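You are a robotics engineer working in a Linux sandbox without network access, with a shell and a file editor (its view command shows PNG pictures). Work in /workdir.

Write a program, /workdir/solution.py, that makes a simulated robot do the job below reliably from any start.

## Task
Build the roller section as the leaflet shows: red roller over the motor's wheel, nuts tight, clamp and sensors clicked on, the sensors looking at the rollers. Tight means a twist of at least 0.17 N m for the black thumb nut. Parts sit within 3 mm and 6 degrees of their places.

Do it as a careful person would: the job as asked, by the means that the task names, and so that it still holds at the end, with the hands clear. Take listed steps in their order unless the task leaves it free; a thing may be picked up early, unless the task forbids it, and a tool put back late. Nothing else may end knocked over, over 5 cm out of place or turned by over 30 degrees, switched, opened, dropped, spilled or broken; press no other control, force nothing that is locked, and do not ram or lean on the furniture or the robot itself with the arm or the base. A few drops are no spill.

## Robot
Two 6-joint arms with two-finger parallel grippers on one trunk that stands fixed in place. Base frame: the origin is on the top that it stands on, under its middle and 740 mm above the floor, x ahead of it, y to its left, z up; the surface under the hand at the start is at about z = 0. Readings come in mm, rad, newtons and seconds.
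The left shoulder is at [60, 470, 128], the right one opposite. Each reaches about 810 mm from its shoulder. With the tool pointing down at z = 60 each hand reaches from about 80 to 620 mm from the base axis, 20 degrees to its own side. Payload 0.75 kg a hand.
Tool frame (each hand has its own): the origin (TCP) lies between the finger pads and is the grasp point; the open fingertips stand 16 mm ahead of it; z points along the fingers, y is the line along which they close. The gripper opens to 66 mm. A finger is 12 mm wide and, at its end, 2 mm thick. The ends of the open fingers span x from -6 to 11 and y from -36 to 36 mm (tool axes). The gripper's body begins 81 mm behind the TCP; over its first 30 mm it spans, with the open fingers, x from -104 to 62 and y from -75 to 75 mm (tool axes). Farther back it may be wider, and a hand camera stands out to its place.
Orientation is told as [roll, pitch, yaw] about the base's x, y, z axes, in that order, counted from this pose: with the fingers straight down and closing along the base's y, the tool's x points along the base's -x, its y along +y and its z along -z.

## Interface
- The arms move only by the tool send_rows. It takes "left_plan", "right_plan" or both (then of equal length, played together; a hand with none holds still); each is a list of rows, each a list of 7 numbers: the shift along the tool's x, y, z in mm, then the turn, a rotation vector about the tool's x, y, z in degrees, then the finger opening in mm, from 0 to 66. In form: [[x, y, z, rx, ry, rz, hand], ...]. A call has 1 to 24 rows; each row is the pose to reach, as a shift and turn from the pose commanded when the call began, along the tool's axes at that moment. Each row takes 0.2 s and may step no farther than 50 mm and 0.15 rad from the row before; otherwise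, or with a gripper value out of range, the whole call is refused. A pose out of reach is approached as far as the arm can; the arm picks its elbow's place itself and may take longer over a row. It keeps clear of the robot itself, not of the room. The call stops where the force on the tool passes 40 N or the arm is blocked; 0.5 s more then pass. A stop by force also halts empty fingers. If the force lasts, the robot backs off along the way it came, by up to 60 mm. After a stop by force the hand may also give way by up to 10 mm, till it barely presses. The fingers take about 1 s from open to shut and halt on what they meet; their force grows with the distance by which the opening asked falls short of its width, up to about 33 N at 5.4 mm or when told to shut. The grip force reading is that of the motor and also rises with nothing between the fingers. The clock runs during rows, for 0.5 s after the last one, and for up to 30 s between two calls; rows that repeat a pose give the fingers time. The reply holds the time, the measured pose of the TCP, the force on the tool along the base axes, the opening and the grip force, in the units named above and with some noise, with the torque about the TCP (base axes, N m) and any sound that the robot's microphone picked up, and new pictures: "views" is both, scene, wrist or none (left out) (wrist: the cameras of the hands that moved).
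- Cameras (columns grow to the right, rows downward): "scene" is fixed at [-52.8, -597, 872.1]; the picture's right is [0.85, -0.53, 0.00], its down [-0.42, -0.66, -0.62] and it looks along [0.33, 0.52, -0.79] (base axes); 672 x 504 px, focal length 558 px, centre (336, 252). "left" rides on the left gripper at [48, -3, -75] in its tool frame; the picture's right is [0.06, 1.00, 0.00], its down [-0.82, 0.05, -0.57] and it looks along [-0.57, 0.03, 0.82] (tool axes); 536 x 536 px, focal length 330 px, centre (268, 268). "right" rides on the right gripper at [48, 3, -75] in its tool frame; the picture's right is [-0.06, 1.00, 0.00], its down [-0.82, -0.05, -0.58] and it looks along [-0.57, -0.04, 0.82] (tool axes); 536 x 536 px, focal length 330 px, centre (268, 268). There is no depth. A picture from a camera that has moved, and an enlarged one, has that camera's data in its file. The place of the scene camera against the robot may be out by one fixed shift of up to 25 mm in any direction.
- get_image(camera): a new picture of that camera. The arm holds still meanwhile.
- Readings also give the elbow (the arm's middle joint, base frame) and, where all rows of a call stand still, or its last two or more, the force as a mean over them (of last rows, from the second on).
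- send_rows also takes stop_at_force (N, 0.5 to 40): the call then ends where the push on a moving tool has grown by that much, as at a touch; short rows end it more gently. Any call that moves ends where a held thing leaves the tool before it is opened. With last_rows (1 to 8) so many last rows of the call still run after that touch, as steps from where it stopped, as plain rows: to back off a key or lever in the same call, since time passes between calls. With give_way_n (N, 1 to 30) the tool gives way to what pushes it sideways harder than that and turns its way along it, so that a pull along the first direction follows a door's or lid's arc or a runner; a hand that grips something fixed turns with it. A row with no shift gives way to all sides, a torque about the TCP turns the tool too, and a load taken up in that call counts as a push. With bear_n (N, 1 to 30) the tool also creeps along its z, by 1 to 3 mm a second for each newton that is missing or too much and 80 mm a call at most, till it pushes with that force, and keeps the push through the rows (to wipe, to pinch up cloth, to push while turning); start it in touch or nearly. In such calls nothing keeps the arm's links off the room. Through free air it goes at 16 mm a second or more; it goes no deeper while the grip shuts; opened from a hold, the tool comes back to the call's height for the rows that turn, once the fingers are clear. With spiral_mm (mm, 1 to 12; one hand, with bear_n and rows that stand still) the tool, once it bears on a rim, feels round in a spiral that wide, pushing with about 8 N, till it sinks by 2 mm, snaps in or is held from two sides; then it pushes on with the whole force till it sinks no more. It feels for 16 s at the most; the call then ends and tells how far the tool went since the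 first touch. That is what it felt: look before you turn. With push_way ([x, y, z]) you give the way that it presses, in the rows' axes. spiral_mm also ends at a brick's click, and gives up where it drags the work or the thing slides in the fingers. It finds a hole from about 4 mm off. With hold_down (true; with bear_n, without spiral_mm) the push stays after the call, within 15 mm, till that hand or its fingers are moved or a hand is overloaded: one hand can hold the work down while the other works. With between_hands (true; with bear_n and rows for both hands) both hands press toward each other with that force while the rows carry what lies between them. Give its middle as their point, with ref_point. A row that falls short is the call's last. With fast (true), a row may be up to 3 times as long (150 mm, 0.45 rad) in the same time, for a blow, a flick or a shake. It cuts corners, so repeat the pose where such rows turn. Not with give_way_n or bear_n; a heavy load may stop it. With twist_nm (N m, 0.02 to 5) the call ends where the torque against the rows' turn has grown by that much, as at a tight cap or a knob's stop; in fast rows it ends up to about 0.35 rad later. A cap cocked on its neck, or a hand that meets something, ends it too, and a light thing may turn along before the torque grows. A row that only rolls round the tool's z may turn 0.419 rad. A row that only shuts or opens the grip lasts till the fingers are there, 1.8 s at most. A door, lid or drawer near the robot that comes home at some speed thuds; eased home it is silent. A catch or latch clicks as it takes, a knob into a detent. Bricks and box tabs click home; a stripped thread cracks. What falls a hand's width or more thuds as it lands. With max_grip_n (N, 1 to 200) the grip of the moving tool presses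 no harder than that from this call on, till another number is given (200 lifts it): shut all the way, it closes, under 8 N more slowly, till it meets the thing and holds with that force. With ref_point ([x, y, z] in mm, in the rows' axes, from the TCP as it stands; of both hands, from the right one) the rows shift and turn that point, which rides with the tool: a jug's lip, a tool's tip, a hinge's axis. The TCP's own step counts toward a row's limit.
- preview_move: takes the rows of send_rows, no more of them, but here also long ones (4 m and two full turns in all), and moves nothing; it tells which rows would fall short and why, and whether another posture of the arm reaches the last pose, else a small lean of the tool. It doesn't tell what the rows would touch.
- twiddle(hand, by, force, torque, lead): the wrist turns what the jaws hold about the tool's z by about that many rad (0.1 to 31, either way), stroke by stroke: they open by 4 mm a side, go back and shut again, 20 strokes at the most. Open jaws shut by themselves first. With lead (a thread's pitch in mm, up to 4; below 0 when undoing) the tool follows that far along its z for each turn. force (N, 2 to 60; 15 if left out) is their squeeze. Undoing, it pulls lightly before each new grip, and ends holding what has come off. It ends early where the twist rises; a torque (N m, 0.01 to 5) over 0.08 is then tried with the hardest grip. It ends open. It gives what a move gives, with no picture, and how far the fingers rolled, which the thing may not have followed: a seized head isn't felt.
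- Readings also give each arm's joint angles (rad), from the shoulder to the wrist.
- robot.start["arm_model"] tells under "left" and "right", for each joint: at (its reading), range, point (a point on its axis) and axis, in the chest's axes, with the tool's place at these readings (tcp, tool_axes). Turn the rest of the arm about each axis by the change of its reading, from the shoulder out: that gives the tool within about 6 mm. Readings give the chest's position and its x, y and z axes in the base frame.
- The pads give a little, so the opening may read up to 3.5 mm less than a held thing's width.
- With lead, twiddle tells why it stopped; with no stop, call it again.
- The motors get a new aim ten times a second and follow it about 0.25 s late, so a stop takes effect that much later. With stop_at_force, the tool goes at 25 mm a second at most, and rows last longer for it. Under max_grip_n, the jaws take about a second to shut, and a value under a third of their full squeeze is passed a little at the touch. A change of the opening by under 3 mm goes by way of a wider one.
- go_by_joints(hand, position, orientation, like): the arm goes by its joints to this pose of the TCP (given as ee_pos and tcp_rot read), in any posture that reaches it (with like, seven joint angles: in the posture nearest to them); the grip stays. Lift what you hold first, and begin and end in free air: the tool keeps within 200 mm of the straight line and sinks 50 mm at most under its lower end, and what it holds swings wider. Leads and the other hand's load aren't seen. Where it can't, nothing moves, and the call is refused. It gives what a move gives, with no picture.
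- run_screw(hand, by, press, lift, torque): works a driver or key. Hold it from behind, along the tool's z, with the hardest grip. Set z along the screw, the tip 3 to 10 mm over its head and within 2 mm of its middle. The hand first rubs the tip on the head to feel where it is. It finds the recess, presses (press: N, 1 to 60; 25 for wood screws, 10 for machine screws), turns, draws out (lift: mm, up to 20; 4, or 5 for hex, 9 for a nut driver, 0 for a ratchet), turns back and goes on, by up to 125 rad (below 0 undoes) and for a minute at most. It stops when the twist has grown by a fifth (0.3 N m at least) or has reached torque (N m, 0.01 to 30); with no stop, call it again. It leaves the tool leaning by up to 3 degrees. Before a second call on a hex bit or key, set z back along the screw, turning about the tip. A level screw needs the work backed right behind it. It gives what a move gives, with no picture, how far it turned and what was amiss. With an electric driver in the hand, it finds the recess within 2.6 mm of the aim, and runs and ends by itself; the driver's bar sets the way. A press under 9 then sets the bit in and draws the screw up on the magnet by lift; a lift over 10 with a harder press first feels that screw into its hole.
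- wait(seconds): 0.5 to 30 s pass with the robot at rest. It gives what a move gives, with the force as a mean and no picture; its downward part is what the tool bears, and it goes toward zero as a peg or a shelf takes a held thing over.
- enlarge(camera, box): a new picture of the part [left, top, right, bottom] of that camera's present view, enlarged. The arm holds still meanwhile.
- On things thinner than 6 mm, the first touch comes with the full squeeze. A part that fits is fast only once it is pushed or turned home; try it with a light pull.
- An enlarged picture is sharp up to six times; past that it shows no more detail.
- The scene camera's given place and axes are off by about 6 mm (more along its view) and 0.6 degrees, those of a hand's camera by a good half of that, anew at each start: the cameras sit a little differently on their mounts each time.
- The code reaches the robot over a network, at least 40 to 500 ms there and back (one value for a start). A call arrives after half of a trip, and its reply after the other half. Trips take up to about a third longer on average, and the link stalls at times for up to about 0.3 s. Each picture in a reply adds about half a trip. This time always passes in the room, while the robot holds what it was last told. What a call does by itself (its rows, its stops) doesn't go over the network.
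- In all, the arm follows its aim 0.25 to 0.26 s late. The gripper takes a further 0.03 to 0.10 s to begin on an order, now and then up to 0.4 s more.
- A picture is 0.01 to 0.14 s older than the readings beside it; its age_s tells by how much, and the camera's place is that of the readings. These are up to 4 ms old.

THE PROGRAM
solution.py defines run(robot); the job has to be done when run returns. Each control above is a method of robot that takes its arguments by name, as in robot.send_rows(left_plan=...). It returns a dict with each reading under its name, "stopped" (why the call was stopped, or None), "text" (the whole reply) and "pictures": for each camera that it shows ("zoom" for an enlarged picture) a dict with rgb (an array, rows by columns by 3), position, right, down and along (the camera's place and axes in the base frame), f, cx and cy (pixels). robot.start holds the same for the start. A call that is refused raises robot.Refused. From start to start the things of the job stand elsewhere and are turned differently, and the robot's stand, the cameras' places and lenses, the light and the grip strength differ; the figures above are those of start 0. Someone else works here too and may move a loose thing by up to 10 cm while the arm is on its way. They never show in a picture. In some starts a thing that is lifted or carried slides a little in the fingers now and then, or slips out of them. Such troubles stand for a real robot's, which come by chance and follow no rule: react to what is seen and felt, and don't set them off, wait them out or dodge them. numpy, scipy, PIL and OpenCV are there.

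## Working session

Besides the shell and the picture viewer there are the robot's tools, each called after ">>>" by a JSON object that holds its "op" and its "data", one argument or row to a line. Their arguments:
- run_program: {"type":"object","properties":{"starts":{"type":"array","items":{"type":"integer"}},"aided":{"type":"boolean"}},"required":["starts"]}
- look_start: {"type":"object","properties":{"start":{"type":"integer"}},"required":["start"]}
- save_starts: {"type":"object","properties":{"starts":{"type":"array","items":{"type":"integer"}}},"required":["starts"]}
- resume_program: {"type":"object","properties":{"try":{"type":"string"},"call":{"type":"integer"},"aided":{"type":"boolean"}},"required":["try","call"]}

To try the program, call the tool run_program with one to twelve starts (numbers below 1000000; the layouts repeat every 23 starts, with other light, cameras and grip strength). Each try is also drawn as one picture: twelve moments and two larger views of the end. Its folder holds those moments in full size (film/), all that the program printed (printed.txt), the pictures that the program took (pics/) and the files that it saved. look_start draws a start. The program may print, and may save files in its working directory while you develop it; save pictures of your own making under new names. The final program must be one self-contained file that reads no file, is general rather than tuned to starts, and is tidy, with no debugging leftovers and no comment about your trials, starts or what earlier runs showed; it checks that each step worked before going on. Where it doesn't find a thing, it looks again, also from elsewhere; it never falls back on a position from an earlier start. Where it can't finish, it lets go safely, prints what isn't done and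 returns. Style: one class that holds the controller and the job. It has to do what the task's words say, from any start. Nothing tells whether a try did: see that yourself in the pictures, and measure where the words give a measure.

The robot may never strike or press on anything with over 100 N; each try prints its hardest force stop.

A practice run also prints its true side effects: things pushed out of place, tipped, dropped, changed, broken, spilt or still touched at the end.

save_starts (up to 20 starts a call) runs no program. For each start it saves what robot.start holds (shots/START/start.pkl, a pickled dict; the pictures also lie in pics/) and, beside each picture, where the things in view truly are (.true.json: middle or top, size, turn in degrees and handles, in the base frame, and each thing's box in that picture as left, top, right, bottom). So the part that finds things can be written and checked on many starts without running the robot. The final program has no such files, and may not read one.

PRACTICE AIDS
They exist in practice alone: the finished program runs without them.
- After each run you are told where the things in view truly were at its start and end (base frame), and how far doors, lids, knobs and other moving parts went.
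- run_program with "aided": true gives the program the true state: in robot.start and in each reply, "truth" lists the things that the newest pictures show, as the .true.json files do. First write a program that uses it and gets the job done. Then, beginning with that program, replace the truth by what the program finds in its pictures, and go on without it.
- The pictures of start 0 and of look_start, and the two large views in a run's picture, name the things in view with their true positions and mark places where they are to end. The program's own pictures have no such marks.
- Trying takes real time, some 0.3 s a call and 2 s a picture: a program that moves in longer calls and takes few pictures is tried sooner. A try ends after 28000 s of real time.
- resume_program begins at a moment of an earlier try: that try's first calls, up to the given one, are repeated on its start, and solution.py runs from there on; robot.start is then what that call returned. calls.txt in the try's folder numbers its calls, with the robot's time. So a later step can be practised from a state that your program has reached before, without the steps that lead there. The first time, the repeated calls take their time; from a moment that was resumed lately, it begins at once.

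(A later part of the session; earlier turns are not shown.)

```bash
cd /workdir/src; cat c1_belief.py c2_move.py
```

```text
# ------------------------------------------------------------------------------------------ job
STIFFNESS = np.array([43.0, 265.0, 227.0, 10.0, 37.0, 10.4])  # N m/rad of each joint's servo
SAG = np.array([0.0, 2.45, 1.9, 10.0, 3.0, 0.0]) * 1e-3  # rad per N m of weight
FRICTION = np.array([2.2, 10.0, 6.6, 2.5, 3.0, 2.9]) * 1e-3  # rad that an aim must lead for the joint to move
SCATTER = np.array([1.1, 1.2, 2.2, 1.8, 2.0, 1.8]) * 1e-3  # rad by which a small move misses
DRAG_COV = np.array([np.diag([f / 2, f / 4]) ** 2 for f in FRICTION])  # of the middle and the size of that lead
SLACK = spread(0.6, 0.15)  # what the arm's model leaves unexplained
SLIP = spread((4, 0.7, 4), (2, 10, 2))  # how a part may slide in the fingers
GRIP = spread(0.3, (1.0, 1.0, 0.5))  # how a part may settle in the fingers as it is lifted
WIDE, PLAY, GAP = 66.0, 12.0, 3.5  # the widest opening, that to spare around a part, the height of the last look
STROKE, TIGHT = np.radians(92), 0.23  # how far a nut is turned at a time, and the twist (N m) that ends it
TRIES = 5
NUDGES = [(0, 0), (0, 0), (0.7, 0), (-0.7, 0), (0, 0.6), (0, -0.6), (0, 0), (1.4, 0), (-1.4, 0),
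          (0.8, 0.8), (-0.8, -0.8), (0.8, -0.8), (-0.8, 0.8)]  # where to feel for a seat, along the tool's x and y
PLACES = [(460, 210, 0), (530, 400, 0), (350, 350, 0), (200, 300, 0), (290, 250, 90), (290, 420, 30), (420, 330, 60),
          (600, 330, 0), (170, 200, 60), (170, 40, 0), (450, 60, 0), (420, 500, 0)]  # where to look: x, y and yaw


class RollerSection:
    """The controller and the job. A step that fails raises RuntimeError."""

    def __init__(self, robot):
        self.robot = robot
        self.cov, self.nodes = np.zeros((0, 0)), []
        self.arms = [self.new_arm(side) for side in ("left", "right")]
        self.plate = self.new_node(np.eye(4), SLACK, name="plate", kind=PLATE, known=False)
        self.parts = [self.new_node(np.eye(4), SLACK, name=name, kind=kind, known=False, seat=None, home=None)
                      for name, kind in KINDS.items() for _ in range(kind.count)]
        self.clicked, self.done = False, 0
        self.read(robot.start)

    # ------------------------------------------------------------ what is believed
    def new_node(self, T, cov, parent=None, **more):
        """A pose in the filter, told in its parent's axes."""
        node = Bag(T=T, parent=parent, span=slice(len(self.cov), len(self.cov) + len(cov)), **more)
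        self.cov = block_diag(self.cov, cov)
        self.nodes.append(node)
        return node

    def new_arm(self, side):
        start = self.robot.start
        arm = Bag(side=side, sign=1 if side == "left" else -1, chain=read_chain(start, side), q=None, aim=None,
                  opening=WIDE, held=None, grasp=None, parked=False, margin=0.0)
        arm.foot, arm.drag, arm.drag_cov = arm.chain.point[0] * (1, 1, 0), np.zeros((6, 2)), DRAG_COV.copy()
        arm.mount = inv(self.tool_reading(start, side)) @ as_picture(start["pictures"][side]).told
        errors = np.r_[np.radians([0.7, 0.7, 0.7, 2, 2, 2.5]), [0.004] * 6, np.radians([0.05, 0.2, 0.5, 0.5])]
        arm.wrist = self.new_node(None, np.diag(errors ** 2), arm=arm, errors=np.zeros(len(errors)))
        arm.tool = self.new_node(np.eye(4), SLACK, arm.wrist)
        arm.camera = self.new_node(arm.mount, spread((2.6, 2.6, 5), 0.22), arm.tool)
        return arm

    def bend(self, arm, q):
        """How the true joint angles depend on the arm's error terms."""
        return np.c_[np.eye(6), np.diag(q - arm.chain.at), np.diag(weight_torques(arm.chain, q))[:, 1:5]]

    def slopes(self, node):
        """A node's pose in the base frame, and its Jacobian by the filter's state."""
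        G = np.zeros((6, len(self.cov)))
        if node is None:
            return np.eye(4), G
        if node.T is None:
            bend = self.bend(node.arm, node.arm.q)
            T, J, _ = forward(node.arm.chain, node.arm.q + bend @ node.errors)
            G[:, node.span] = adjoint(pose(turn=T[:3, :3].T)) @ J @ bend
            return T, G
        T, G = self.slopes(node.parent)
        G = adjoint(inv(node.T)) @ G
        G[:, node.span] += np.eye(6)
        return T @ node.T, G

    def where(self, node):
        return self.slopes(node)[0]

    def relative(self, node, viewer):
        """A node's pose in another's axes, with its Jacobian."""
        (A, GA), (B, GB) = self.slopes(viewer), self.slopes(node)
        T = inv(A) @ B
        return T, GB - adjoint(inv(T)) @ GA

    def loosen(self, node, cov):
        self.cov[node.span, node.span] += cov

    def restart(self, node, parent, T, cov):
        """Forgets what was believed about a node."""
        node.parent, node.T = parent, T
        self.cov[node.span] = self.cov[:, node.span] = 0
        self.loosen(node, cov)

    def attach(self, node, parent):
        """From now on the node moves with this parent."""
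        A = np.eye(len(self.cov))
        node.T, A[node.span] = self.relative(node, parent)
        node.parent, self.cov = parent, A @ self.cov @ A.T

    def things(self):
        return [node for node in [self.plate] + self.parts if node.known]

    def loose(self, name=None):
        """The known parts that lie about."""
        return [part for part in self.parts if part.known and part.parent is None and name in (None, part.name)]

    def scene(self, arm, but=None):
        """The fingers and the known things, in the axes of the arm's camera. Rollers lie on a dark tray."""
        view = inv(self.where(arm.camera))
        scene = [(fingers(round(arm.width * 2) / 2), inv(arm.camera.T))]
        scene += [(node.kind.model, view @ self.where(node)) for node in self.things() if node is not but]
        for part in self.loose():
            if ON_TRAY in part.kind.rests and abs(part.T[2, 3] - ON_TRAY) < 2:
                scene.append((TRAY, view @ flat(*part.T[:2, 3], 0, yaw_of(part.T @ turned(z=90)) - 90)))
        return scene

    def measure(self, arm, picture, node, more=0.0, search=None):
        """Fits a node's model to a picture, where the filter expects it; more widens that expectation."""
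        T, H = self.relative(node, arm.camera)
        if node is arm.tool:
            model, others = fingers(round(arm.width, 1), "black"), self.scene(arm)[1:]
        else:
            model, others = node.kind.model, self.scene(arm, node)
        S = H @ self.cov @ H.T + more + spread(0.02, 0.005)
        found = fit(picture, model, T, S, others, search)
        found.node, found.more, found.H, found.S, found.move = node, more, H, S, six(inv(T) @ found.T)
        return found

    def accept(self, found):
        """Takes a measurement into the filter."""
        self.loosen(found.node, found.more)
        gain = self.cov @ found.H.T @ np.linalg.inv(found.S)
        change = gain @ found.move
        self.cov -= gain @ (found.S - found.cov) @ gain.T
        self.cov = (self.cov + self.cov.T) / 2
        for node in self.nodes:
            if node.T is None:
                node.errors = node.errors + change[node.span]
            else:
                node.T = node.T @ step(change[node.span])

    def observe(self, arm, picture, node, least=0.55, search=None):
        """Measures a node and, where the picture bears it out, takes that in."""
        found = self.measure(arm, picture, node, search=search)
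        if found.support > least:
            self.accept(found)
        return found.support > least

    def follow(self, arm, picture, part, more):
        """Measures a part that should have stayed put but may have shifted, with this covariance. Returns its support."""
        firm, free = self.measure(arm, picture, part), self.measure(arm, picture, part, more)
        pixels = np.percentile(np.abs(free.slopes @ six(inv(firm.T) @ free.T)), 90)
        found = free if free.support > firm.support + (0.05 if pixels > 1.5 else 0.12) else firm
        if found.support > 0.3:
            self.accept(found)
        return found.support

    # ------------------------------------------------------------ readings and pictures
    @staticmethod
    def tool_reading(reply, side):
        return pose(reply[side + "_ee_pos"], Rotation.from_euler("xyz", reply[side + "_tcp_rot"]).as_matrix() @ TOOL_DOWN)

    def read(self, reply):
        """Takes in a reply's readings; the joint angles are sharpened by the tool's pose."""
        self.reply = reply
        for sound in re.findall(r"snap|pop", str(reply.get("heard"))):
            self.clicked = sound == "snap"
        for arm in self.arms:
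            q = np.array(reply[arm.side + "_joint angles"], float)[JOINTS]
            T, J, _ = forward(arm.chain, q)
            weights = np.r_[[1 / 0.07] * 3, [1 / 0.0006] * 3]
            rows = np.vstack([J * weights[:, None], np.eye(6) / 0.0005])
            miss = np.r_[between(T, self.tool_reading(reply, arm.side)) * weights, np.zeros(6)]
            self.arrive(arm, q + np.linalg.lstsq(rows, miss, rcond=None)[0])
            arm.width = float(reply[arm.side + "_width"])
        return reply

    def arrive(self, arm, q):
        """The farther an arm has gone, the less its local errors are known."""
        if arm.q is not None:
            gone = length((q - arm.q) * (1.5, 1.5, 0.7, 1, 0.7, 0.4))
            keep, span = np.exp(-gone / 0.8), arm.tool.span
            arm.tool.T = step(six(arm.tool.T) * keep)
            self.cov[span] *= keep
            self.cov[:, span] *= keep
            self.loosen(arm.tool, (1 - keep ** 2) * SLACK)
            arm.drag_cov += DRAG_COV * (0.004 + 0.24 * min(gone, 1))
        arm.q = q

    def look(self, arm):
        """A new picture of the hand's camera, with fresh readings."""
        self.read(self.robot.send_rows(**{arm.side + "_plan": [[0, 0, 0, 0, 0, 0, arm.opening]]}, views="wrist"))
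        return as_picture(self.reply["pictures"][arm.side])
    # ------------------------------------------------------------ moving
    def joints_for(self, arm, T, near=None):
        """The joint readings at which the tool truly has this pose, or None."""
        chain, goal, q = arm.chain, T @ inv(arm.tool.T), near
        if near is None:
            q = np.array([0.0, 0.2, 1.3, 0.0, 1.6, 0.0])
            heading = lambda P: np.arctan2(*(P[:2, 3] - chain.point[0, :2])[::-1])
            q[0] = (heading(goal) - heading(forward(chain, q)[0])) * chain.axis[0, 2]
            now, J, _ = forward(chain, q)
            q[ROLL] = between(now, goal)[3:] @ J[3:, ROLL]
        true = backward(chain, goal, q)
        if true is None:
            return None
        if near is None:
            true[ROLL] = wrap(true[ROLL], 2 * np.pi)
        q = true - arm.wrist.errors[:6]
        return true - self.bend(arm, q) @ arm.wrist.errors

    def reaches(self, arm, T, elbow=0.6):
        """The joint readings for a pose that is well within reach, or None. The upper arm mustn't lean far back."""
        q = self.joints_for(arm, T)
        if q is not None and q[ELBOW] > elbow and q[SHOULDER] > -0.75:
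            if (q > arm.chain.limits[:, 0] + 0.1).all() and (q < arm.chain.limits[:, 1] - 0.1).all():
                return q
        return None

    def foot_gap(self, arm, q, opening):
        """How far the fingers are from the zone round the arm's foot that the robot keeps them out of."""
        roots = [(x, s * (13 + opening / 2), -36.5) for x in (-12.5, 12.5) for s in (-1, 1)]
        points = put(forward(arm.chain, q)[0], roots) - arm.foot
        return np.hypot(length(points[:, :2]), np.maximum(points[:, 2] - 55, 0)).min() - 127 - arm.margin

    def aim_for(self, arm, q, way=0.0):
        """The joint aims that hold the arm at q, or that bring it there against friction going this way."""
        return q - SAG * weight_torques(arm.chain, q) - arm.drag[:, 0] + way * (FRICTION + arm.drag[:, 1])

    def send(self, arm, aims, **options):
        """Plays joint aims as rows."""
        poses = [arm.aim]
        for aim in aims:
            last = poses[-1]
            change = six(inv(last) @ forward(arm.chain, aim)[0])
            n = int(max(length(change[:3]) / 48, length(change[3:]) / (0.42 if "fast" in options else 0.14))) + 1
            poses += [last @ step(change * k / n) for k in range(1, n + 1)]
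        for k in range(1, len(poses), 20):
            rows = [six(inv(arm.aim) @ T) * np.r_[1, 1, 1, [180 / np.pi] * 3] for T in poses[k:k + 20]]
            plan = [[float(v) for v in row] + [arm.opening] for row in rows]
            self.read(self.robot.send_rows(**{arm.side + "_plan": plan}, **options))
            arm.aim, arm.parked = poses[k:k + 20][-1], False
            if self.reply["stopped"] or "out of reach" in self.reply["text"]:
                arm.aim = self.tool_reading(self.reply, arm.side)
                arm.margin += 5 * (self.foot_gap(arm, arm.q, arm.opening) < 20)
                raise RuntimeError(f"the {arm.side} arm didn't get there: {self.reply['stopped'] or 'out of reach'}")

    def jump(self, arm, q):
        """Goes to these joint readings by the robot's own path, which also makes the commanded pose known."""
        T = forward(arm.chain, self.aim_for(arm, q))[0]
        angles = Rotation.from_matrix(T[:3, :3] @ TOOL_DOWN).as_euler("xyz")
        self.read(self.robot.go_by_joints(hand=arm.side, position=T[:3, 3].tolist(), orientation=angles.tolist(),
                                          like=np.insert(q, 2, 0.0).tolist()))
        arm.aim = self.tool_reading(self.reply, arm.side) if self.reply["stopped"] else T

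    def start_afresh(self, arm, lift):
        """Lifts the tool, makes sure of its commanded pose and forgets what was learned about the friction."""
        with contextlib.suppress(RuntimeError):
            self.move(arm, raised(self.where(arm.tool), lift), pace=10, free=False)
        arm.drag, arm.drag_cov = np.zeros((6, 2)), DRAG_COV.copy()
        self.jump(arm, arm.q)

    def drive(self, arm, path, free=True):
        """Leads the joints along a path and leaves them in the middle of their friction. In free air it learns it."""
        aims, way, last, begin = [], np.zeros(6), arm.q, arm.q
        for q in path:
            moves = np.abs(q - last) > 3e-4
            way, last = np.where(moves, np.sign(q - last), way), np.where(moves, q, last)
            aims.append(self.aim_for(arm, q, way))
        self.send(arm, aims + [aims[-1]] * 2 + [self.aim_for(arm, path[-1])])
        for j in np.flatnonzero(way * free):
            slope, cov = np.array([1.0, -way[j]]), arm.drag_cov[j]
            noise = SCATTER[j] * (1 if abs(path[-1][j] - begin[j]) < 0.03 else 2)
            gain = cov @ slope / (slope @ cov @ slope + noise ** 2)
            arm.drag[j] += gain * np.clip(arm.q[j] - path[-1][j], -FRICTION[j] - noise, FRICTION[j] + noise)
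            arm.drag[j, 1] = np.clip(arm.drag[j, 1], -0.6 * FRICTION[j], FRICTION[j])
            cov -= np.outer(gain, slope @ cov)

    def line(self, arm, q, A, B, pace):
        """Joint readings along the straight line from pose A, at q, to pose B or as near as the arm reaches."""
        inward = unit((arm.chain.point[0] - B[:3, 3]) * (1, 1, 0))
        ends = (self.joints_for(arm, pose(inward * short) @ B) for short in range(0, 80, 8))
        end = next((end for end in ends if end is not None and end[ELBOW] > 0.35), None)
        if end is None:
            raise RuntimeError(f"the {arm.side} arm can't reach there")
        turn = max(np.abs(end - q).max(), length(between(A, B)[3:]))
        n = int(1.3 * max(length(B[:3, 3] - A[:3, 3]) / pace, turn / 0.13)) + 2
        path, first, last = [], *(forward(arm.chain, at)[0] for at in (q, end))
        for t in np.arange(1, n) / n:
            t -= 0.05 * np.sin(2 * np.pi * t)
            near = q + t * (end - q)
            T = pose(first[:3, 3] + t * (last[:3, 3] - first[:3, 3]), forward(arm.chain, near)[0][:3, :3])
            found = backward(arm.chain, T, near)
            path.append(near if found is None else found)
        return path + [end]

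    def move(self, arm, *goals, pace=35.0, free=True):
        """Takes the tool through these poses along straight lines."""
        path, A = [arm.q], self.where(arm.tool)
        for B in goals:
            path += self.line(arm, path[-1], A, B, pace)
            A = B
        self.drive(arm, path[1:], free)

    def servo(self, arm, goal, points=((0, 0, 0),), tolerance=0.4, gap=0.0):
        """Lines these points of the tool up with where they are at the goal, which a dip by the gap then reaches.

        Small moves scatter, so it uses few joints and goes on till one comes out well.
        """
        arms = np.asarray(points, float) @ goal[:3, :3].T
        rows = [np.c_[np.eye(3), -skew(r)] / [[tolerance], [tolerance], [1.5]] / np.sqrt(len(arms)) for r in arms]
        rows = np.vstack(rows + [np.c_[np.zeros((3, 3)), np.eye(3) / np.radians(1.5)]])
        for count in range(20):
            J = forward(arm.chain, arm.q)[1]
            swing, height = J[:, SHOULDER] / J[2, SHOULDER], np.eye(6)[2]
            W = np.vstack([rows - np.outer(rows @ swing, height), height / 1.8])
            miss = W @ (between(self.where(arm.tool), goal) + gap * swing)
            if length(miss) < 1 + 0.04 * count + 0.2 * max(0, count - 12):
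                return
            options = []
            for chosen in list(itertools.product((False, True), repeat=6))[1:]:
                j, change = np.flatnonzero(chosen), np.zeros(6)
                A = W @ J[:, j]
                change[j] = np.linalg.lstsq(A, miss, rcond=None)[0]
                options.append((length(A @ change[j] - miss) ** 2 + 0.5 * ((A * SCATTER[j]) ** 2).sum(), change))
            self.drive(arm, [arm.q + min(options, key=lambda option: option[0])[1]])
        raise RuntimeError(f"the {arm.side} arm doesn't settle")

    def dip(self, arm, depth):
        """Lowers the tool by the shoulder alone, so that the other joints stay where they are."""
        change = -depth / forward(arm.chain, arm.q)[1][2, SHOULDER] * np.eye(6)[SHOULDER]
        self.drive(arm, [arm.q + change * t for t in (0.5, 1.0)], free=depth < 0)

    def bearing(self, arm, force):
        """The joint aims at which the tool, where it stands, pushes straight down with this force (N)."""
        lead = -force * forward(arm.chain, arm.q)[1][2] * 1e-3 / STIFFNESS
        return self.aim_for(arm, arm.q, np.clip(lead / FRICTION, -1, 1) * (np.arange(6) < 3)) + lead

    def press(self, arm, force):
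        """Pushes down, then eases off to a light touch, slowly enough that the hand doesn't spring up."""
        self.send(arm, [self.bearing(arm, force * t) for t in (0.2, 0.4, 0.6, 0.8, 1, 1, 1)])
        self.send(arm, [self.bearing(arm, light) for light in np.linspace(force, 2, 7)[1:]])

    def roll(self, arm, angle, force=0.0):
        """Turns the upright tool clockwise, pushing down with this force. Returns the twist (N m) that it meets."""
        way = -np.sign(forward(arm.chain, arm.q)[1][5, ROLL])
        aim = self.bearing(arm, force) + way * angle * np.eye(6)[ROLL]
        self.send(arm, [aim] * 2, fast=True)
        return way * (aim - self.aim_for(arm, arm.q))[ROLL] * STIFFNESS[ROLL]

    def set_fingers(self, arm, opening):
        arm.opening = float(opening)
        self.read(self.robot.send_rows(**{arm.side + "_plan": [[0, 0, 0, 0, 0, 0, arm.opening]]}))

    def relief(self):
        """The height of the known things on a 5 mm grid, widened by a margin."""
        things = [node for node in self.things() if all(node is not arm.held for arm in self.arms)]
        solids = [put(T, s.corners) for node in things for T in [self.where(node)] for s in node.kind.model.solids]
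        solids.sort(key=lambda corners: corners[:, 2].max())
        heights = draw(np.zeros((300, 180), np.float32), [c[:, :2] / 5 + (10, 150) for c in solids],
                       [float(c[:, 2].max()) for c in solids])
        return cv2.dilate(heights, cv2.getStructuringElement(cv2.MORPH_ELLIPSE, (9, 9)))

    def headroom(self, arm, A, B):
        """The height at which the tool, with what it holds, clears everything between two poses."""
        points = np.array([(x, s * (max(arm.width, arm.opening) / 2 + y), z)
                           for s in (-1, 0, 1) for x, y, z in ((3, 2, 16), (-12, 14, -15), (15, 14, -15))])
        if arm.held:
            points = np.vstack([points, put(arm.held.T, arm.held.kind.model.rows[::20, :3])])
        relief, need = self.relief(), 0.0
        q = self.joints_for(arm, A)
        poses = [A, B] + [forward(arm.chain, at)[0] for at in self.line(arm, arm.q if q is None else q, A, B, 20)]
        for T in poses:
            P = put(T, points)
            column, row = np.clip(P[:, :2] / 5 + (10, 150), 0, (179, 299)).astype(int).T
            floor = np.maximum(relief[row, column], 25 if arm.held else 60)
            need = max(need, (floor - P[:, 2]).max() + T[2, 3] + 16)
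        return need

    def route(self, arm, goal):
        """Poses that lead up as far as needed, across, and down to the goal, keeping wide of the leaflet and the foot."""
        way = [self.where(arm.tool), goal]
        if length(way[0][:2, 3] - goal[:2, 3]) > 80:
            for T in way[:]:
                out = (T[:3, 3] - arm.foot) * (1, 1, 0)
                if T[0, 3] > 500 or length(out) < 190:
                    way.insert(-1, pose((440 - T[0, 3], 0, 0) if T[0, 3] > 500 else unit(out) * 215 - out) @ T)
        height = max(self.headroom(arm, A, B) for A, B in zip(way, way[1:]))
        high = [raised(T, max(0, height - T[2, 3])) for T in way]
        return high[int(way[0][2, 3] > height - 3):-1] + high[-1:] * int(goal[2, 3] < height - 3) + [goal]

    def travel(self, arm, goal):
        """Takes an arm to the goal, with the other one out of its way."""
        for other in self.arms:
            if other is not arm:
                self.park(other)
        self.move(arm, *self.route(arm, goal))

    def park(self, arm):
        if not arm.parked:
            goal = flat(290, 400 * arm.sign, 190, -20 * arm.sign) @ pose(turn=TOOL_DOWN)
            self.move(arm, *self.route(arm, goal))
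            arm.parked = True

    def view(self, arm, at, distance, yaw=0.0, pitches=(10, 0, -10, -20, -30), lean=0.0):
        """Takes the camera to where it has this point in the clear part of its picture; False if it can't."""
        ray = arm.camera.T[:3, :3] @ unit(np.array([0, -0.33, 1.0]))
        for pitch in pitches:
            R = (turned(z=yaw) @ turned(lean, pitch))[:3, :3] @ TOOL_DOWN
            T = pose(at - R @ (arm.camera.T[:3, 3] + distance * ray), R)
            q, room = self.reaches(arm, T), clearance(KEEP_OFF, put(T, hand_points(WIDE))).min()
            if q is not None and min(room, self.foot_gap(arm, q, WIDE)) > 15:
                arm.opening = WIDE
                self.travel(arm, T)
                return True
        return False
```

```bash
cd /workdir/src; cat c3_find.py; cat c4_job.py
```

```text
    # ------------------------------------------------------------ finding things
    def see_fingers(self, arm, picture):
        """The fingers' edges tell where the camera sits on the hand."""
        return self.observe(arm, picture, arm.tool, 0.65)

    def find_plate(self):
        arm = self.arms[0]
        for at in ((300, 30, 0), (300, 130, 0), (300, -40, 0), (200, 30, 0), (400, 100, 0)):
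            if not self.view(arm, np.array(at, float), 330, -10):
                continue
            picture = self.look(arm)
            for T in spot(picture, self.where(arm.camera), self.scene(arm), PLATE)[:3]:
                self.restart(self.plate, None, T, spread((60, 60, 0.1), (0.02, 0.02, 10)))
                if self.observe(arm, picture, self.plate, 0.75, spread(8, 3)):
                    self.plate.known = True
                    return
        raise RuntimeError("the plate wasn't found")

    def calibrate(self, arm):
        """Looks at the plate from several sides, which shows the arm's errors."""
        good = 0
        for along, distance, yaw, pitch, lean in ((40, 300, 10, 0, 0), (90, 210, 25, -5, -15), (110, 190, 0, 15, 10),
                                                  (60, 200, 90, 0, 0), (80, 230, 120, -20, 0), (90, 190, -60, 0, 0),
                                                  (130, 170, -90, 0, 15), (20, 170, 10, 0, -15)):
            at = put(self.where(self.plate), (-arm.sign * along, 0, 0))
            if self.view(arm, at, distance, -arm.sign * yaw, (pitch, pitch - 10, pitch + 10), arm.sign * lean):
                picture = self.look(arm)
                if good in (0, 4):
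                    self.see_fingers(arm, picture)
                good += self.observe(arm, picture, self.plate, 0.7)
        if good < 4:
            raise RuntimeError(f"the {arm.side} camera doesn't make out the plate")

    def lay(self, part, T):
        """Takes a part to lie loose at about this pose."""
        self.restart(part, None, T, level_spread(T, (4, 4, 0.3), (0.2, 0.2, 5)))
        part.known = True

    def in_sight(self, arm, picture, part):
        T = self.relative(part, arm.camera)[0]
        return in_sight(picture, part.kind.model, T, self.scene(arm, part))

    def taken(self, kind, T):
        """Whether a part of this kind at this pose would be where a known one is."""
        points = put(T, kind.model.rows[::10, :3])
        return any((clearance(part.kind.model.solids, put(inv(self.where(part)), points)) < 3).mean() > 0.25
                   for part in self.parts if part.known)

    def notice(self, arm, picture, names):
        """Adds the parts of these kinds that a picture shows and that aren't known yet."""
        camera = self.where(arm.camera)
        for name in names:
            kind, missing = KINDS[name], [part for part in self.parts if part.name == name and not part.known]
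            beside = [red.T @ cradle for red in self.loose("red roller") for cradle in CRADLES if name == "steel roller"]
            for T in beside + spot(picture, camera, self.scene(arm), kind) if missing else []:
                if missing and not self.taken(kind, T):
                    part = missing[-1]
                    self.lay(part, T)
                    found = self.measure(arm, picture, part) if self.in_sight(arm, picture, part) > 0.75 else None
                    part.known = bool(found) and found.support > 0.64 and found.count > 8
                    if part.known:
                        self.lay(missing.pop(), camera @ found.T)

    def review(self, arm, picture):
        """Forgets the loose parts that a picture should show from near by but doesn't, and looks for them."""
        for part in self.loose():
            if self.relative(part, arm.camera)[0][2, 3] < 230 and self.in_sight(arm, picture, part) > 0.75:
                self.lay(part, part.T)
                part.known = self.observe(arm, picture, part, 0.5)
        self.notice(arm, picture, KINDS)

    def face(self, arm, picture, part):
        """Of the two ways round that a part may lie, takes the one that the picture bears out better."""
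        lies, supports = [part.T, part.T @ turned(z=180)], []
        for T in lies:
            self.lay(part, T)
            supports.append(self.measure(arm, picture, part).support)
        self.lay(part, lies[np.argmax(supports)])

    def search(self, names, places):
        """Looks at one place after the other, until all parts of these kinds are known."""
        for x, y, yaw in places:
            if all(part.known for part in self.parts if part.name in names):
                break
            arm = self.arms[int(y < 0)]
            if self.view(arm, np.array([x, y, 0.0]), 320, -arm.sign * yaw):
                self.notice(arm, self.look(arm), names)

    def survey(self):
        for sign in (-1, 1):
            self.search(KINDS, [(x, sign * y, yaw) for x, y, yaw in PLACES[:4]])
        self.search(KINDS, [(x, sign * y, yaw) for sign in (1, -1) for x, y, yaw in PLACES[4:]])


    # ------------------------------------------------------------ choosing a way
    def obstacles(self, near, but):
        """The solids that a hand at this point has to keep off."""
        placed = [(node, self.where(node)) for node in self.things() if node is not but]
        solids = [moved(s, T) for node, T in placed if length(T[:2, 3] - near[:2]) < 300 for s in node.kind.model.solids]
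        return KEEP_OFF[1:] + [s for s in solids if length(np.clip(near, s.corners.min(0), s.corners.max(0)) - near) < 110]

    def effort(self, arm, T, kind, width, obstacles):
        """How awkward it is to have the tool at this pose, and above it; infinite if it can't be."""
        tilt = np.degrees(np.arccos(np.clip(-T[2, 2], -1, 1)))
        high = raised(T, max(45, 75 + np.ptp(kind.model.corners[:, 2]) - T[2, 3]))
        if tilt > 37 or length(put(high, (0, 0, -200)) - arm.chain.point[SHOULDER]) > 640:
            return np.inf
        q = self.reaches(arm, T)
        if q is None or self.reaches(arm, high, 0.4) is None:
            return np.inf
        room = clearance(obstacles, put(T, hand_points(width + PLAY))).min()
        cramped = 4 * np.exp(-room / 5) + 4 * np.exp(-self.foot_gap(arm, q, width + PLAY) / 8)
        return tilt / 20 + 0.2 * q[ROLL] ** 2 + 8 * max(0, 1.25 - q[ELBOW]) ** 2 + cramped

    def ways(self, parts, seat):
        """Ways for one hand to take one of these loose parts to a seat, the best first."""
        kind, ways, taking = parts[0].kind, [], {}
        around = [self.obstacles(part.T[:3, 3], part) for part in parts]
        there = self.obstacles(seat[:3, 3], parts[0])
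        for arm, grasp in itertools.product(self.arms, kind.grasps):
            placing = self.effort(arm, seat @ grasp.T, kind, grasp.width, there)
            for (k, part), turn in itertools.product(enumerate(parts), kind.turns) if placing < np.inf else []:
                T = part.T @ turn @ grasp.T
                key = (arm.side, k, grasp.width, *T.round(2).ravel())
                if key not in taking:
                    level = abs(T[2, 1]) < 0.1 or len(kind.rests) == 1
                    taking[key] = self.effort(arm, T, kind, grasp.width, around[k]) if level else np.inf
                if taking[key] < np.inf:
                    ways.append(Bag(cost=placing + taking[key], arm=arm, part=part, turn=turn, grasp=grasp, spot=None))
        return sorted(ways, key=lambda way: way.cost)

    def relays(self, parts, seat):
        """Ways to put one of these parts down in front of the plate, where a hand can take it on to its seat."""
        kind, found = parts[0].kind, []
        size = length(kind.model.corners[:, :2]).max()
        spots = [np.array([x, y, 8.0]) for y in (0, 30, -30, 60, -60) for x in (165, 135, 195)]
        room = lambda at: min(35, clearance(self.obstacles(at, None), at[None])[0] - size)
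        for at in sorted(spots, key=lambda at: -room(at)):
            for yaw in range(-90, -90 + kind.period, 30):
                spot = flat(*at[:2], kind.rests[-1], yaw)
                if clearance(self.obstacles(at, None), put(spot, kind.model.rows[::10, :3])).min() > 10:
                    for onward in self.ways([Bag(kind=kind, T=spot)], seat)[:1]:
                        for way in self.ways(parts, spot)[:1]:
                            way.cost, way.spot = way.cost + onward.cost + 4, spot
                            found.append(way)
            if found:
                break
        return found

    def choose(self, parts, seat):
        ways = self.ways(parts, seat)[:1]
        if not ways or ways[0].cost > 8:
            ways += self.relays(parts, seat)
        if not ways:
            raise RuntimeError(f"the {parts[0].name} is out of reach")
        return min(ways, key=lambda way: way.cost)

    # ------------------------------------------------------------ handling parts
    def pick(self, way):
        """Grips a loose part and lifts it a little. False if it no longer lies where it was seen."""
        arm, part, grasp = way.arm, way.part, way.grasp
        kind, seen = part.kind, part.T @ way.turn
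        self.lay(part, seen)
        goal = lambda height: raised(self.where(part) @ grasp.T, height)
        top = put(seen, kind.model.corners)[:, 2].max() - put(goal(0), FINGERTIP)[2]
        arm.opening = WIDE
        self.travel(arm, goal(top + 35))
        picture = self.look(arm)
        if kind.period == 360:
            self.face(arm, picture, part)
        self.review(arm, picture)
        part.known = part.known and self.observe(arm, picture, part, 0.5)
        if not part.known or (np.abs(between(seen, part.T)) > (20, 20, 20, 0.3, 0.3, 0.3)).any():
            return False
        arm.opening = min(WIDE, grasp.width + PLAY)
        for height in (top + 5, 0):
            self.move(arm, goal(height), pace=15)
            if not self.observe(arm, self.look(arm), part, 0.45):
                self.move(arm, goal(top + 35), pace=15)
                return False
        self.servo(arm, goal(0), tolerance=0.7)
        arm.held, arm.grasp = part, grasp
        if not self.over_plate(part):
            part.home = part.T
        self.set_fingers(arm, 0)
        if not self.grips(arm):
            raise RuntimeError(f"the {part.name} isn't gripped as it should be")
        self.loosen(part, level_spread(part.T, (1.5, 1.5, 0.1), (0.3, 0.3, 2)))
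        self.observe(arm, self.look(arm), part, 0.4)
        self.attach(part, arm.tool)
        self.loosen(part, self.in_fingers(part, GRIP))
        for T in self.way_out(arm, self.where(part)):
            self.move(arm, T, pace=10)
        return True

    def way_out(self, arm, T):
        """Tool poses that draw the held part, lying at T, out from under the edge of the arm's foot."""
        tool = T @ inv(arm.held.T)
        near = length(put(T, arm.held.kind.model.corners)[:, :2] - arm.foot[:2]).min()
        along = unit(tool[:3, 0] * (1, 1, 0))
        out = along * np.sign(along @ (tool[:3, 3] - arm.foot)) * min(30, 145 - near)
        return [raised(tool, 8), pose(out) @ raised(tool, 9)] if near < 140 else []

    def grips(self, arm):
        return arm.opening == 0 and -4.5 < arm.width - arm.grasp.width < 2.5

    def over_plate(self, part):
        x, y, z = put(inv(self.plate.T), self.where(part)[:3, 3])
        return abs(x) < 185 and -60 < y < 80 and z > -5

    @staticmethod
    def in_fingers(part, cov):
        """A covariance that is told in the tool's axes, in those of the held part."""
        carry = adjoint(inv(part.T))
        return carry @ cov @ carry.T

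    def track(self, arm, picture):
        """Measures how the held part sits in the fingers; a long slide takes more than one round."""
        return any(self.follow(arm, picture, arm.held, self.in_fingers(arm.held, SLIP)) > least for least in (0.6, 0.5, 0.42))

    def sight(self, arm, guides):
        """Looks at the held part and at what it goes onto."""
        picture = self.look(arm)
        if not any([self.observe(arm, picture, node) for node in [self.plate] + guides]):
            raise RuntimeError("the plate can't be made out")
        if not self.track(arm, picture):
            raise RuntimeError(f"the {arm.held.name} can't be made out in the fingers")

    def seat_pose(self, kind, seat, guides):
        """Where a seat is in the base frame, given how the frames that carry it have come to sit."""
        pegs = put(seat, kind.pegs)
        if guides:
            nearest = [min(guides, key=lambda frame: abs(frame.seat[1, 3] - peg[1])) for peg in pegs]
            shifts = np.array([put(frame.T @ inv(frame.seat), peg) - peg for frame, peg in zip(nearest, pegs)])
            span = pegs[1] - pegs[0]
            yaw = np.degrees(np.cross(span, shifts[1] - shifts[0])[2] / (span @ span))
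            seat = seat @ flat(*shifts.mean(0)[:2], 0, yaw)
        return self.where(self.plate) @ seat

    def insert(self, arm, seat, guides):
        """Lines the held part up over its seat and dips it, here and there if need be, till it goes in."""
        part, kind = arm.held, arm.held.kind
        aside = 4 * np.sign(seat[1, 3]) * ("frame" in part.name)
        goal = lambda height, y=0.0: self.seat_pose(kind, seat, guides) @ pose((0, y, height)) @ inv(part.T)
        heights = lambda: put(inv(self.seat_pose(kind, seat, guides)) @ self.where(part), kind.pegs)[:, 2]
        self.travel(arm, goal(kind.rim + 26, aside))
        self.sight(arm, guides)
        if self.has_slid(arm):
            raise RuntimeError(f"the {part.name} has slid too far in the fingers")
        self.move(arm, goal(kind.rim + GAP + 2, aside), pace=12)
        for nudge in NUDGES:
            for _ in range(2):
                for _ in range(4):
                    if heights().min() < kind.rim + 1.5:
                        self.dip(arm, heights().min() - kind.rim - GAP - 0.5)
                self.sight(arm, guides)
                target = flat(*goal(0)[:2, :2] @ nudge) @ goal(kind.rim)
                far = length(between(self.where(arm.tool), target)[:2]) > 2
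                self.servo(arm, target, put(part.T, kind.pegs), 0.35, GAP)
                if not far:
                    break
            for _ in range(2):
                if heights().mean() > kind.rim - 3:
                    self.dip(arm, heights().mean() - kind.rim + 4.5)
            self.touched(arm)
            self.sight(arm, guides)
            if heights().max() < kind.rim - 1.7:
                if part.name == "nut" or self.push_home(arm, goal(0), guides, heights):
                    return
                self.move(arm, goal(kind.rim + GAP + 1), pace=5, free=False)
            self.touched(arm)
        raise RuntimeError(f"the {part.name} doesn't go onto its seat")

    def has_slid(self, arm):
        """Whether the held part sits so far off its grasp that it had better be gripped anew."""
        off = six(inv(arm.held.T @ arm.grasp.T))
        return length(off[:3]) > 6 or length(off[3:]) > np.radians(5 if arm.held.name == "nut" else 12)

    def touched(self, arm):
        """A touch may have bent the arm and shifted the held part a little."""
        self.loosen(arm.tool, SLACK / 4)
        self.loosen(arm.held, self.in_fingers(arm.held, SLIP / 400))

    def push_home(self, arm, goal, guides, heights):
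        """Lowers a part that has entered its seat and presses it. True if it is down and, where it should, has clicked."""
        self.clicked = False
        self.move(arm, goal, pace=5, free=False)
        for force in (18, 28) if arm.held.kind.click else (6,):
            self.press(arm, force)
            if self.clicked:
                break
        self.touched(arm)
        self.sight(arm, guides)
        return self.clicked if arm.held.kind.click else heights().max() < 1.7

    def tighten(self, arm, part):
        """Runs a nut down its stud, stroke by stroke as the frame leaves room, till it takes the twist."""
        start = self.where(self.plate) @ part.seat @ flat(0, 0, 0.5, np.degrees(STROKE / 2)) @ arm.grasp.T
        for _ in range(45):
            self.set_fingers(arm, arm.grasp.width + 8)
            self.roll(arm, between(start, self.where(arm.tool))[5])
            if length(between(start, self.where(arm.tool))[:3] * (1, 1, 0.7)) > 1.3:
                self.move(arm, start)
            self.set_fingers(arm, 0)
            if not self.grips(arm):
                break
            if self.roll(arm, 0.06) > TIGHT or self.roll(arm, STROKE - 0.06, 2) > TIGHT and self.roll(arm, 0.06) > TIGHT:
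                return
        raise RuntimeError("the nut doesn't get tight")

    def release(self, arm):
        """Opens the fingers and lifts them clear of the part."""
        arm.held = None
        self.set_fingers(arm, min(WIDE, arm.grasp.width + PLAY - 2))
        self.move(arm, raised(self.where(arm.tool), 30), pace=10)

    def set_down(self, arm, spot):
        """Puts the held part on the table."""
        part = arm.held
        goal = lambda height: raised(spot, height) @ inv(part.T)
        self.travel(arm, raised((self.way_out(arm, spot) or [goal(9)])[-1], 16))
        self.track(arm, self.look(arm))
        self.move(arm, *self.way_out(arm, spot)[::-1], goal(-1), pace=5, free=False)
        self.lay(part, flat(*self.where(part)[:2, 3], spot[2, 3], yaw_of(self.where(part))))
        self.release(arm)

    def inspect(self, arm, part):
        """Checks that a part sits in its place, if in doubt from more sides. If it doesn't, it counts as loose."""
        corners = part.kind.model.corners * ((0, 0, 1) if part.name == "nut" else 1)
        levers = length(np.cross(part.kind.model.corners[:, None], np.eye(3))).max(0)
        play = spread(0.6, np.degrees(0.5 / levers) + (0, 0, 10 * (part.name == "nut")))
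        at, yaw = put(self.plate.T, part.seat[:3, 3]), yaw_of(self.where(arm.tool) @ pose(turn=TOOL_DOWN))
        arm.opening = WIDE
        self.move(arm, raised(self.where(arm.tool), 25))
        for swing in (None, 45, -45):
            if swing is None or self.view(arm, at, 190, wrap(yaw, 180) + swing):
                picture = self.look(arm)
                self.observe(arm, picture, self.plate)
                self.restart(part, self.plate, part.seat, play)
                seen = self.follow(arm, picture, part, 25 * play) > 0.5
                if seen and np.abs(put(part.T, corners) - put(part.seat, corners)).max() < 2.2:
                    return
        part.seat, part.known = None, seen
        self.attach(part, None)
        raise RuntimeError(f"the {part.name} doesn't sit right")

    def fetch(self, name, seat):
        """Gets a part of this kind into a hand that can take it to the seat, if need be by way of the table."""
        for _ in range(8):
            for part in self.parts:
                if part.name == name and not part.known and part.T[0, 3]:
                    self.search([name], [(*part.T[:2, 3], yaw) for yaw in (0, 60)])
            if not self.loose(name):
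                self.search([name], [(x, sign * y, yaw) for sign in (-1, 1) for x, y, yaw in PLACES])
            if not self.loose(name):
                raise RuntimeError(f"no {name} is found")
            way = self.choose([part for part in self.loose(name) if self.over_plate(part)] or self.loose(name), seat)
            if self.pick(way):
                if way.spot is None:
                    return way.arm
                self.set_down(way.arm, way.spot)
        raise RuntimeError(f"the {name} can't be picked up")

    def recover(self):
        """After a failure: puts back what a hand still holds, or notes where it has lost it."""
        for arm in self.arms:
            part = arm.held
            if part and not (self.grips(arm) and part.parent is arm.tool):
                self.attach(part, None)
                part.seat, part.known = None, False
                self.release(arm)
            if not arm.parked:
                self.start_afresh(arm, 25)
            if arm.held:
                self.set_down(arm, part.home)

    def mount(self, name, seat, carriers):
        """One step of the leaflet."""
        guides = [part for part in self.parts if part.name in carriers]
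        arm = self.fetch(name, self.seat_pose(KINDS[name], seat, guides))
        part = arm.held
        self.insert(arm, seat, guides)
        if name == "nut":
            self.press(arm, 4)
            self.roll(arm, STROKE / 2, 2)
        self.attach(part, self.plate)
        part.seat = seat
        if name == "nut":
            self.tighten(arm, part)
            part.seat = seat @ turned(z=yaw_of(inv(self.plate.T) @ self.where(arm.tool)))
        self.release(arm)
        if part.kind.click and not self.clicked:
            part.seat = None
            self.attach(part, None)
            raise RuntimeError(f"the {name} has come loose")
        self.inspect(arm, part)

    def attempt(self, action, *arguments):
        """Tries something until it works, tidying up after each failure."""
        for count in range(TRIES):
            try:
                if count:
                    self.recover()
                return action(*arguments)
            except (RuntimeError, self.robot.Refused) as trouble:
                if count == TRIES - 1:
                    raise RuntimeError(trouble) from None

    def prepare(self):
        for arm in self.arms:
            self.see_fingers(arm, as_picture(self.robot.start["pictures"][arm.side]))
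            self.jump(arm, self.joints_for(arm, raised(self.where(arm.tool), 5)))

    def withdraw(self):
        for arm in self.arms:
            self.park(arm)

    def build(self):
        try:
            self.prepare()
            self.attempt(self.find_plate)
            for arm in self.arms:
                self.attempt(self.calibrate, arm)
            self.attempt(self.survey)
            for name, seat, carriers in STEPS:
                self.attempt(self.mount, name, seat, carriers)
                self.done += 1
            print("The roller section is built.")
        except RuntimeError as trouble:
            print(f"Stopped, as {trouble}. Not mounted:", ", ".join(name for name, _, _ in STEPS[self.done:]))
            with contextlib.suppress(RuntimeError):
                self.attempt(self.recover)
        with contextlib.suppress(RuntimeError):
            self.attempt(self.withdraw)


def run(robot):
    RollerSection(robot).build()
```

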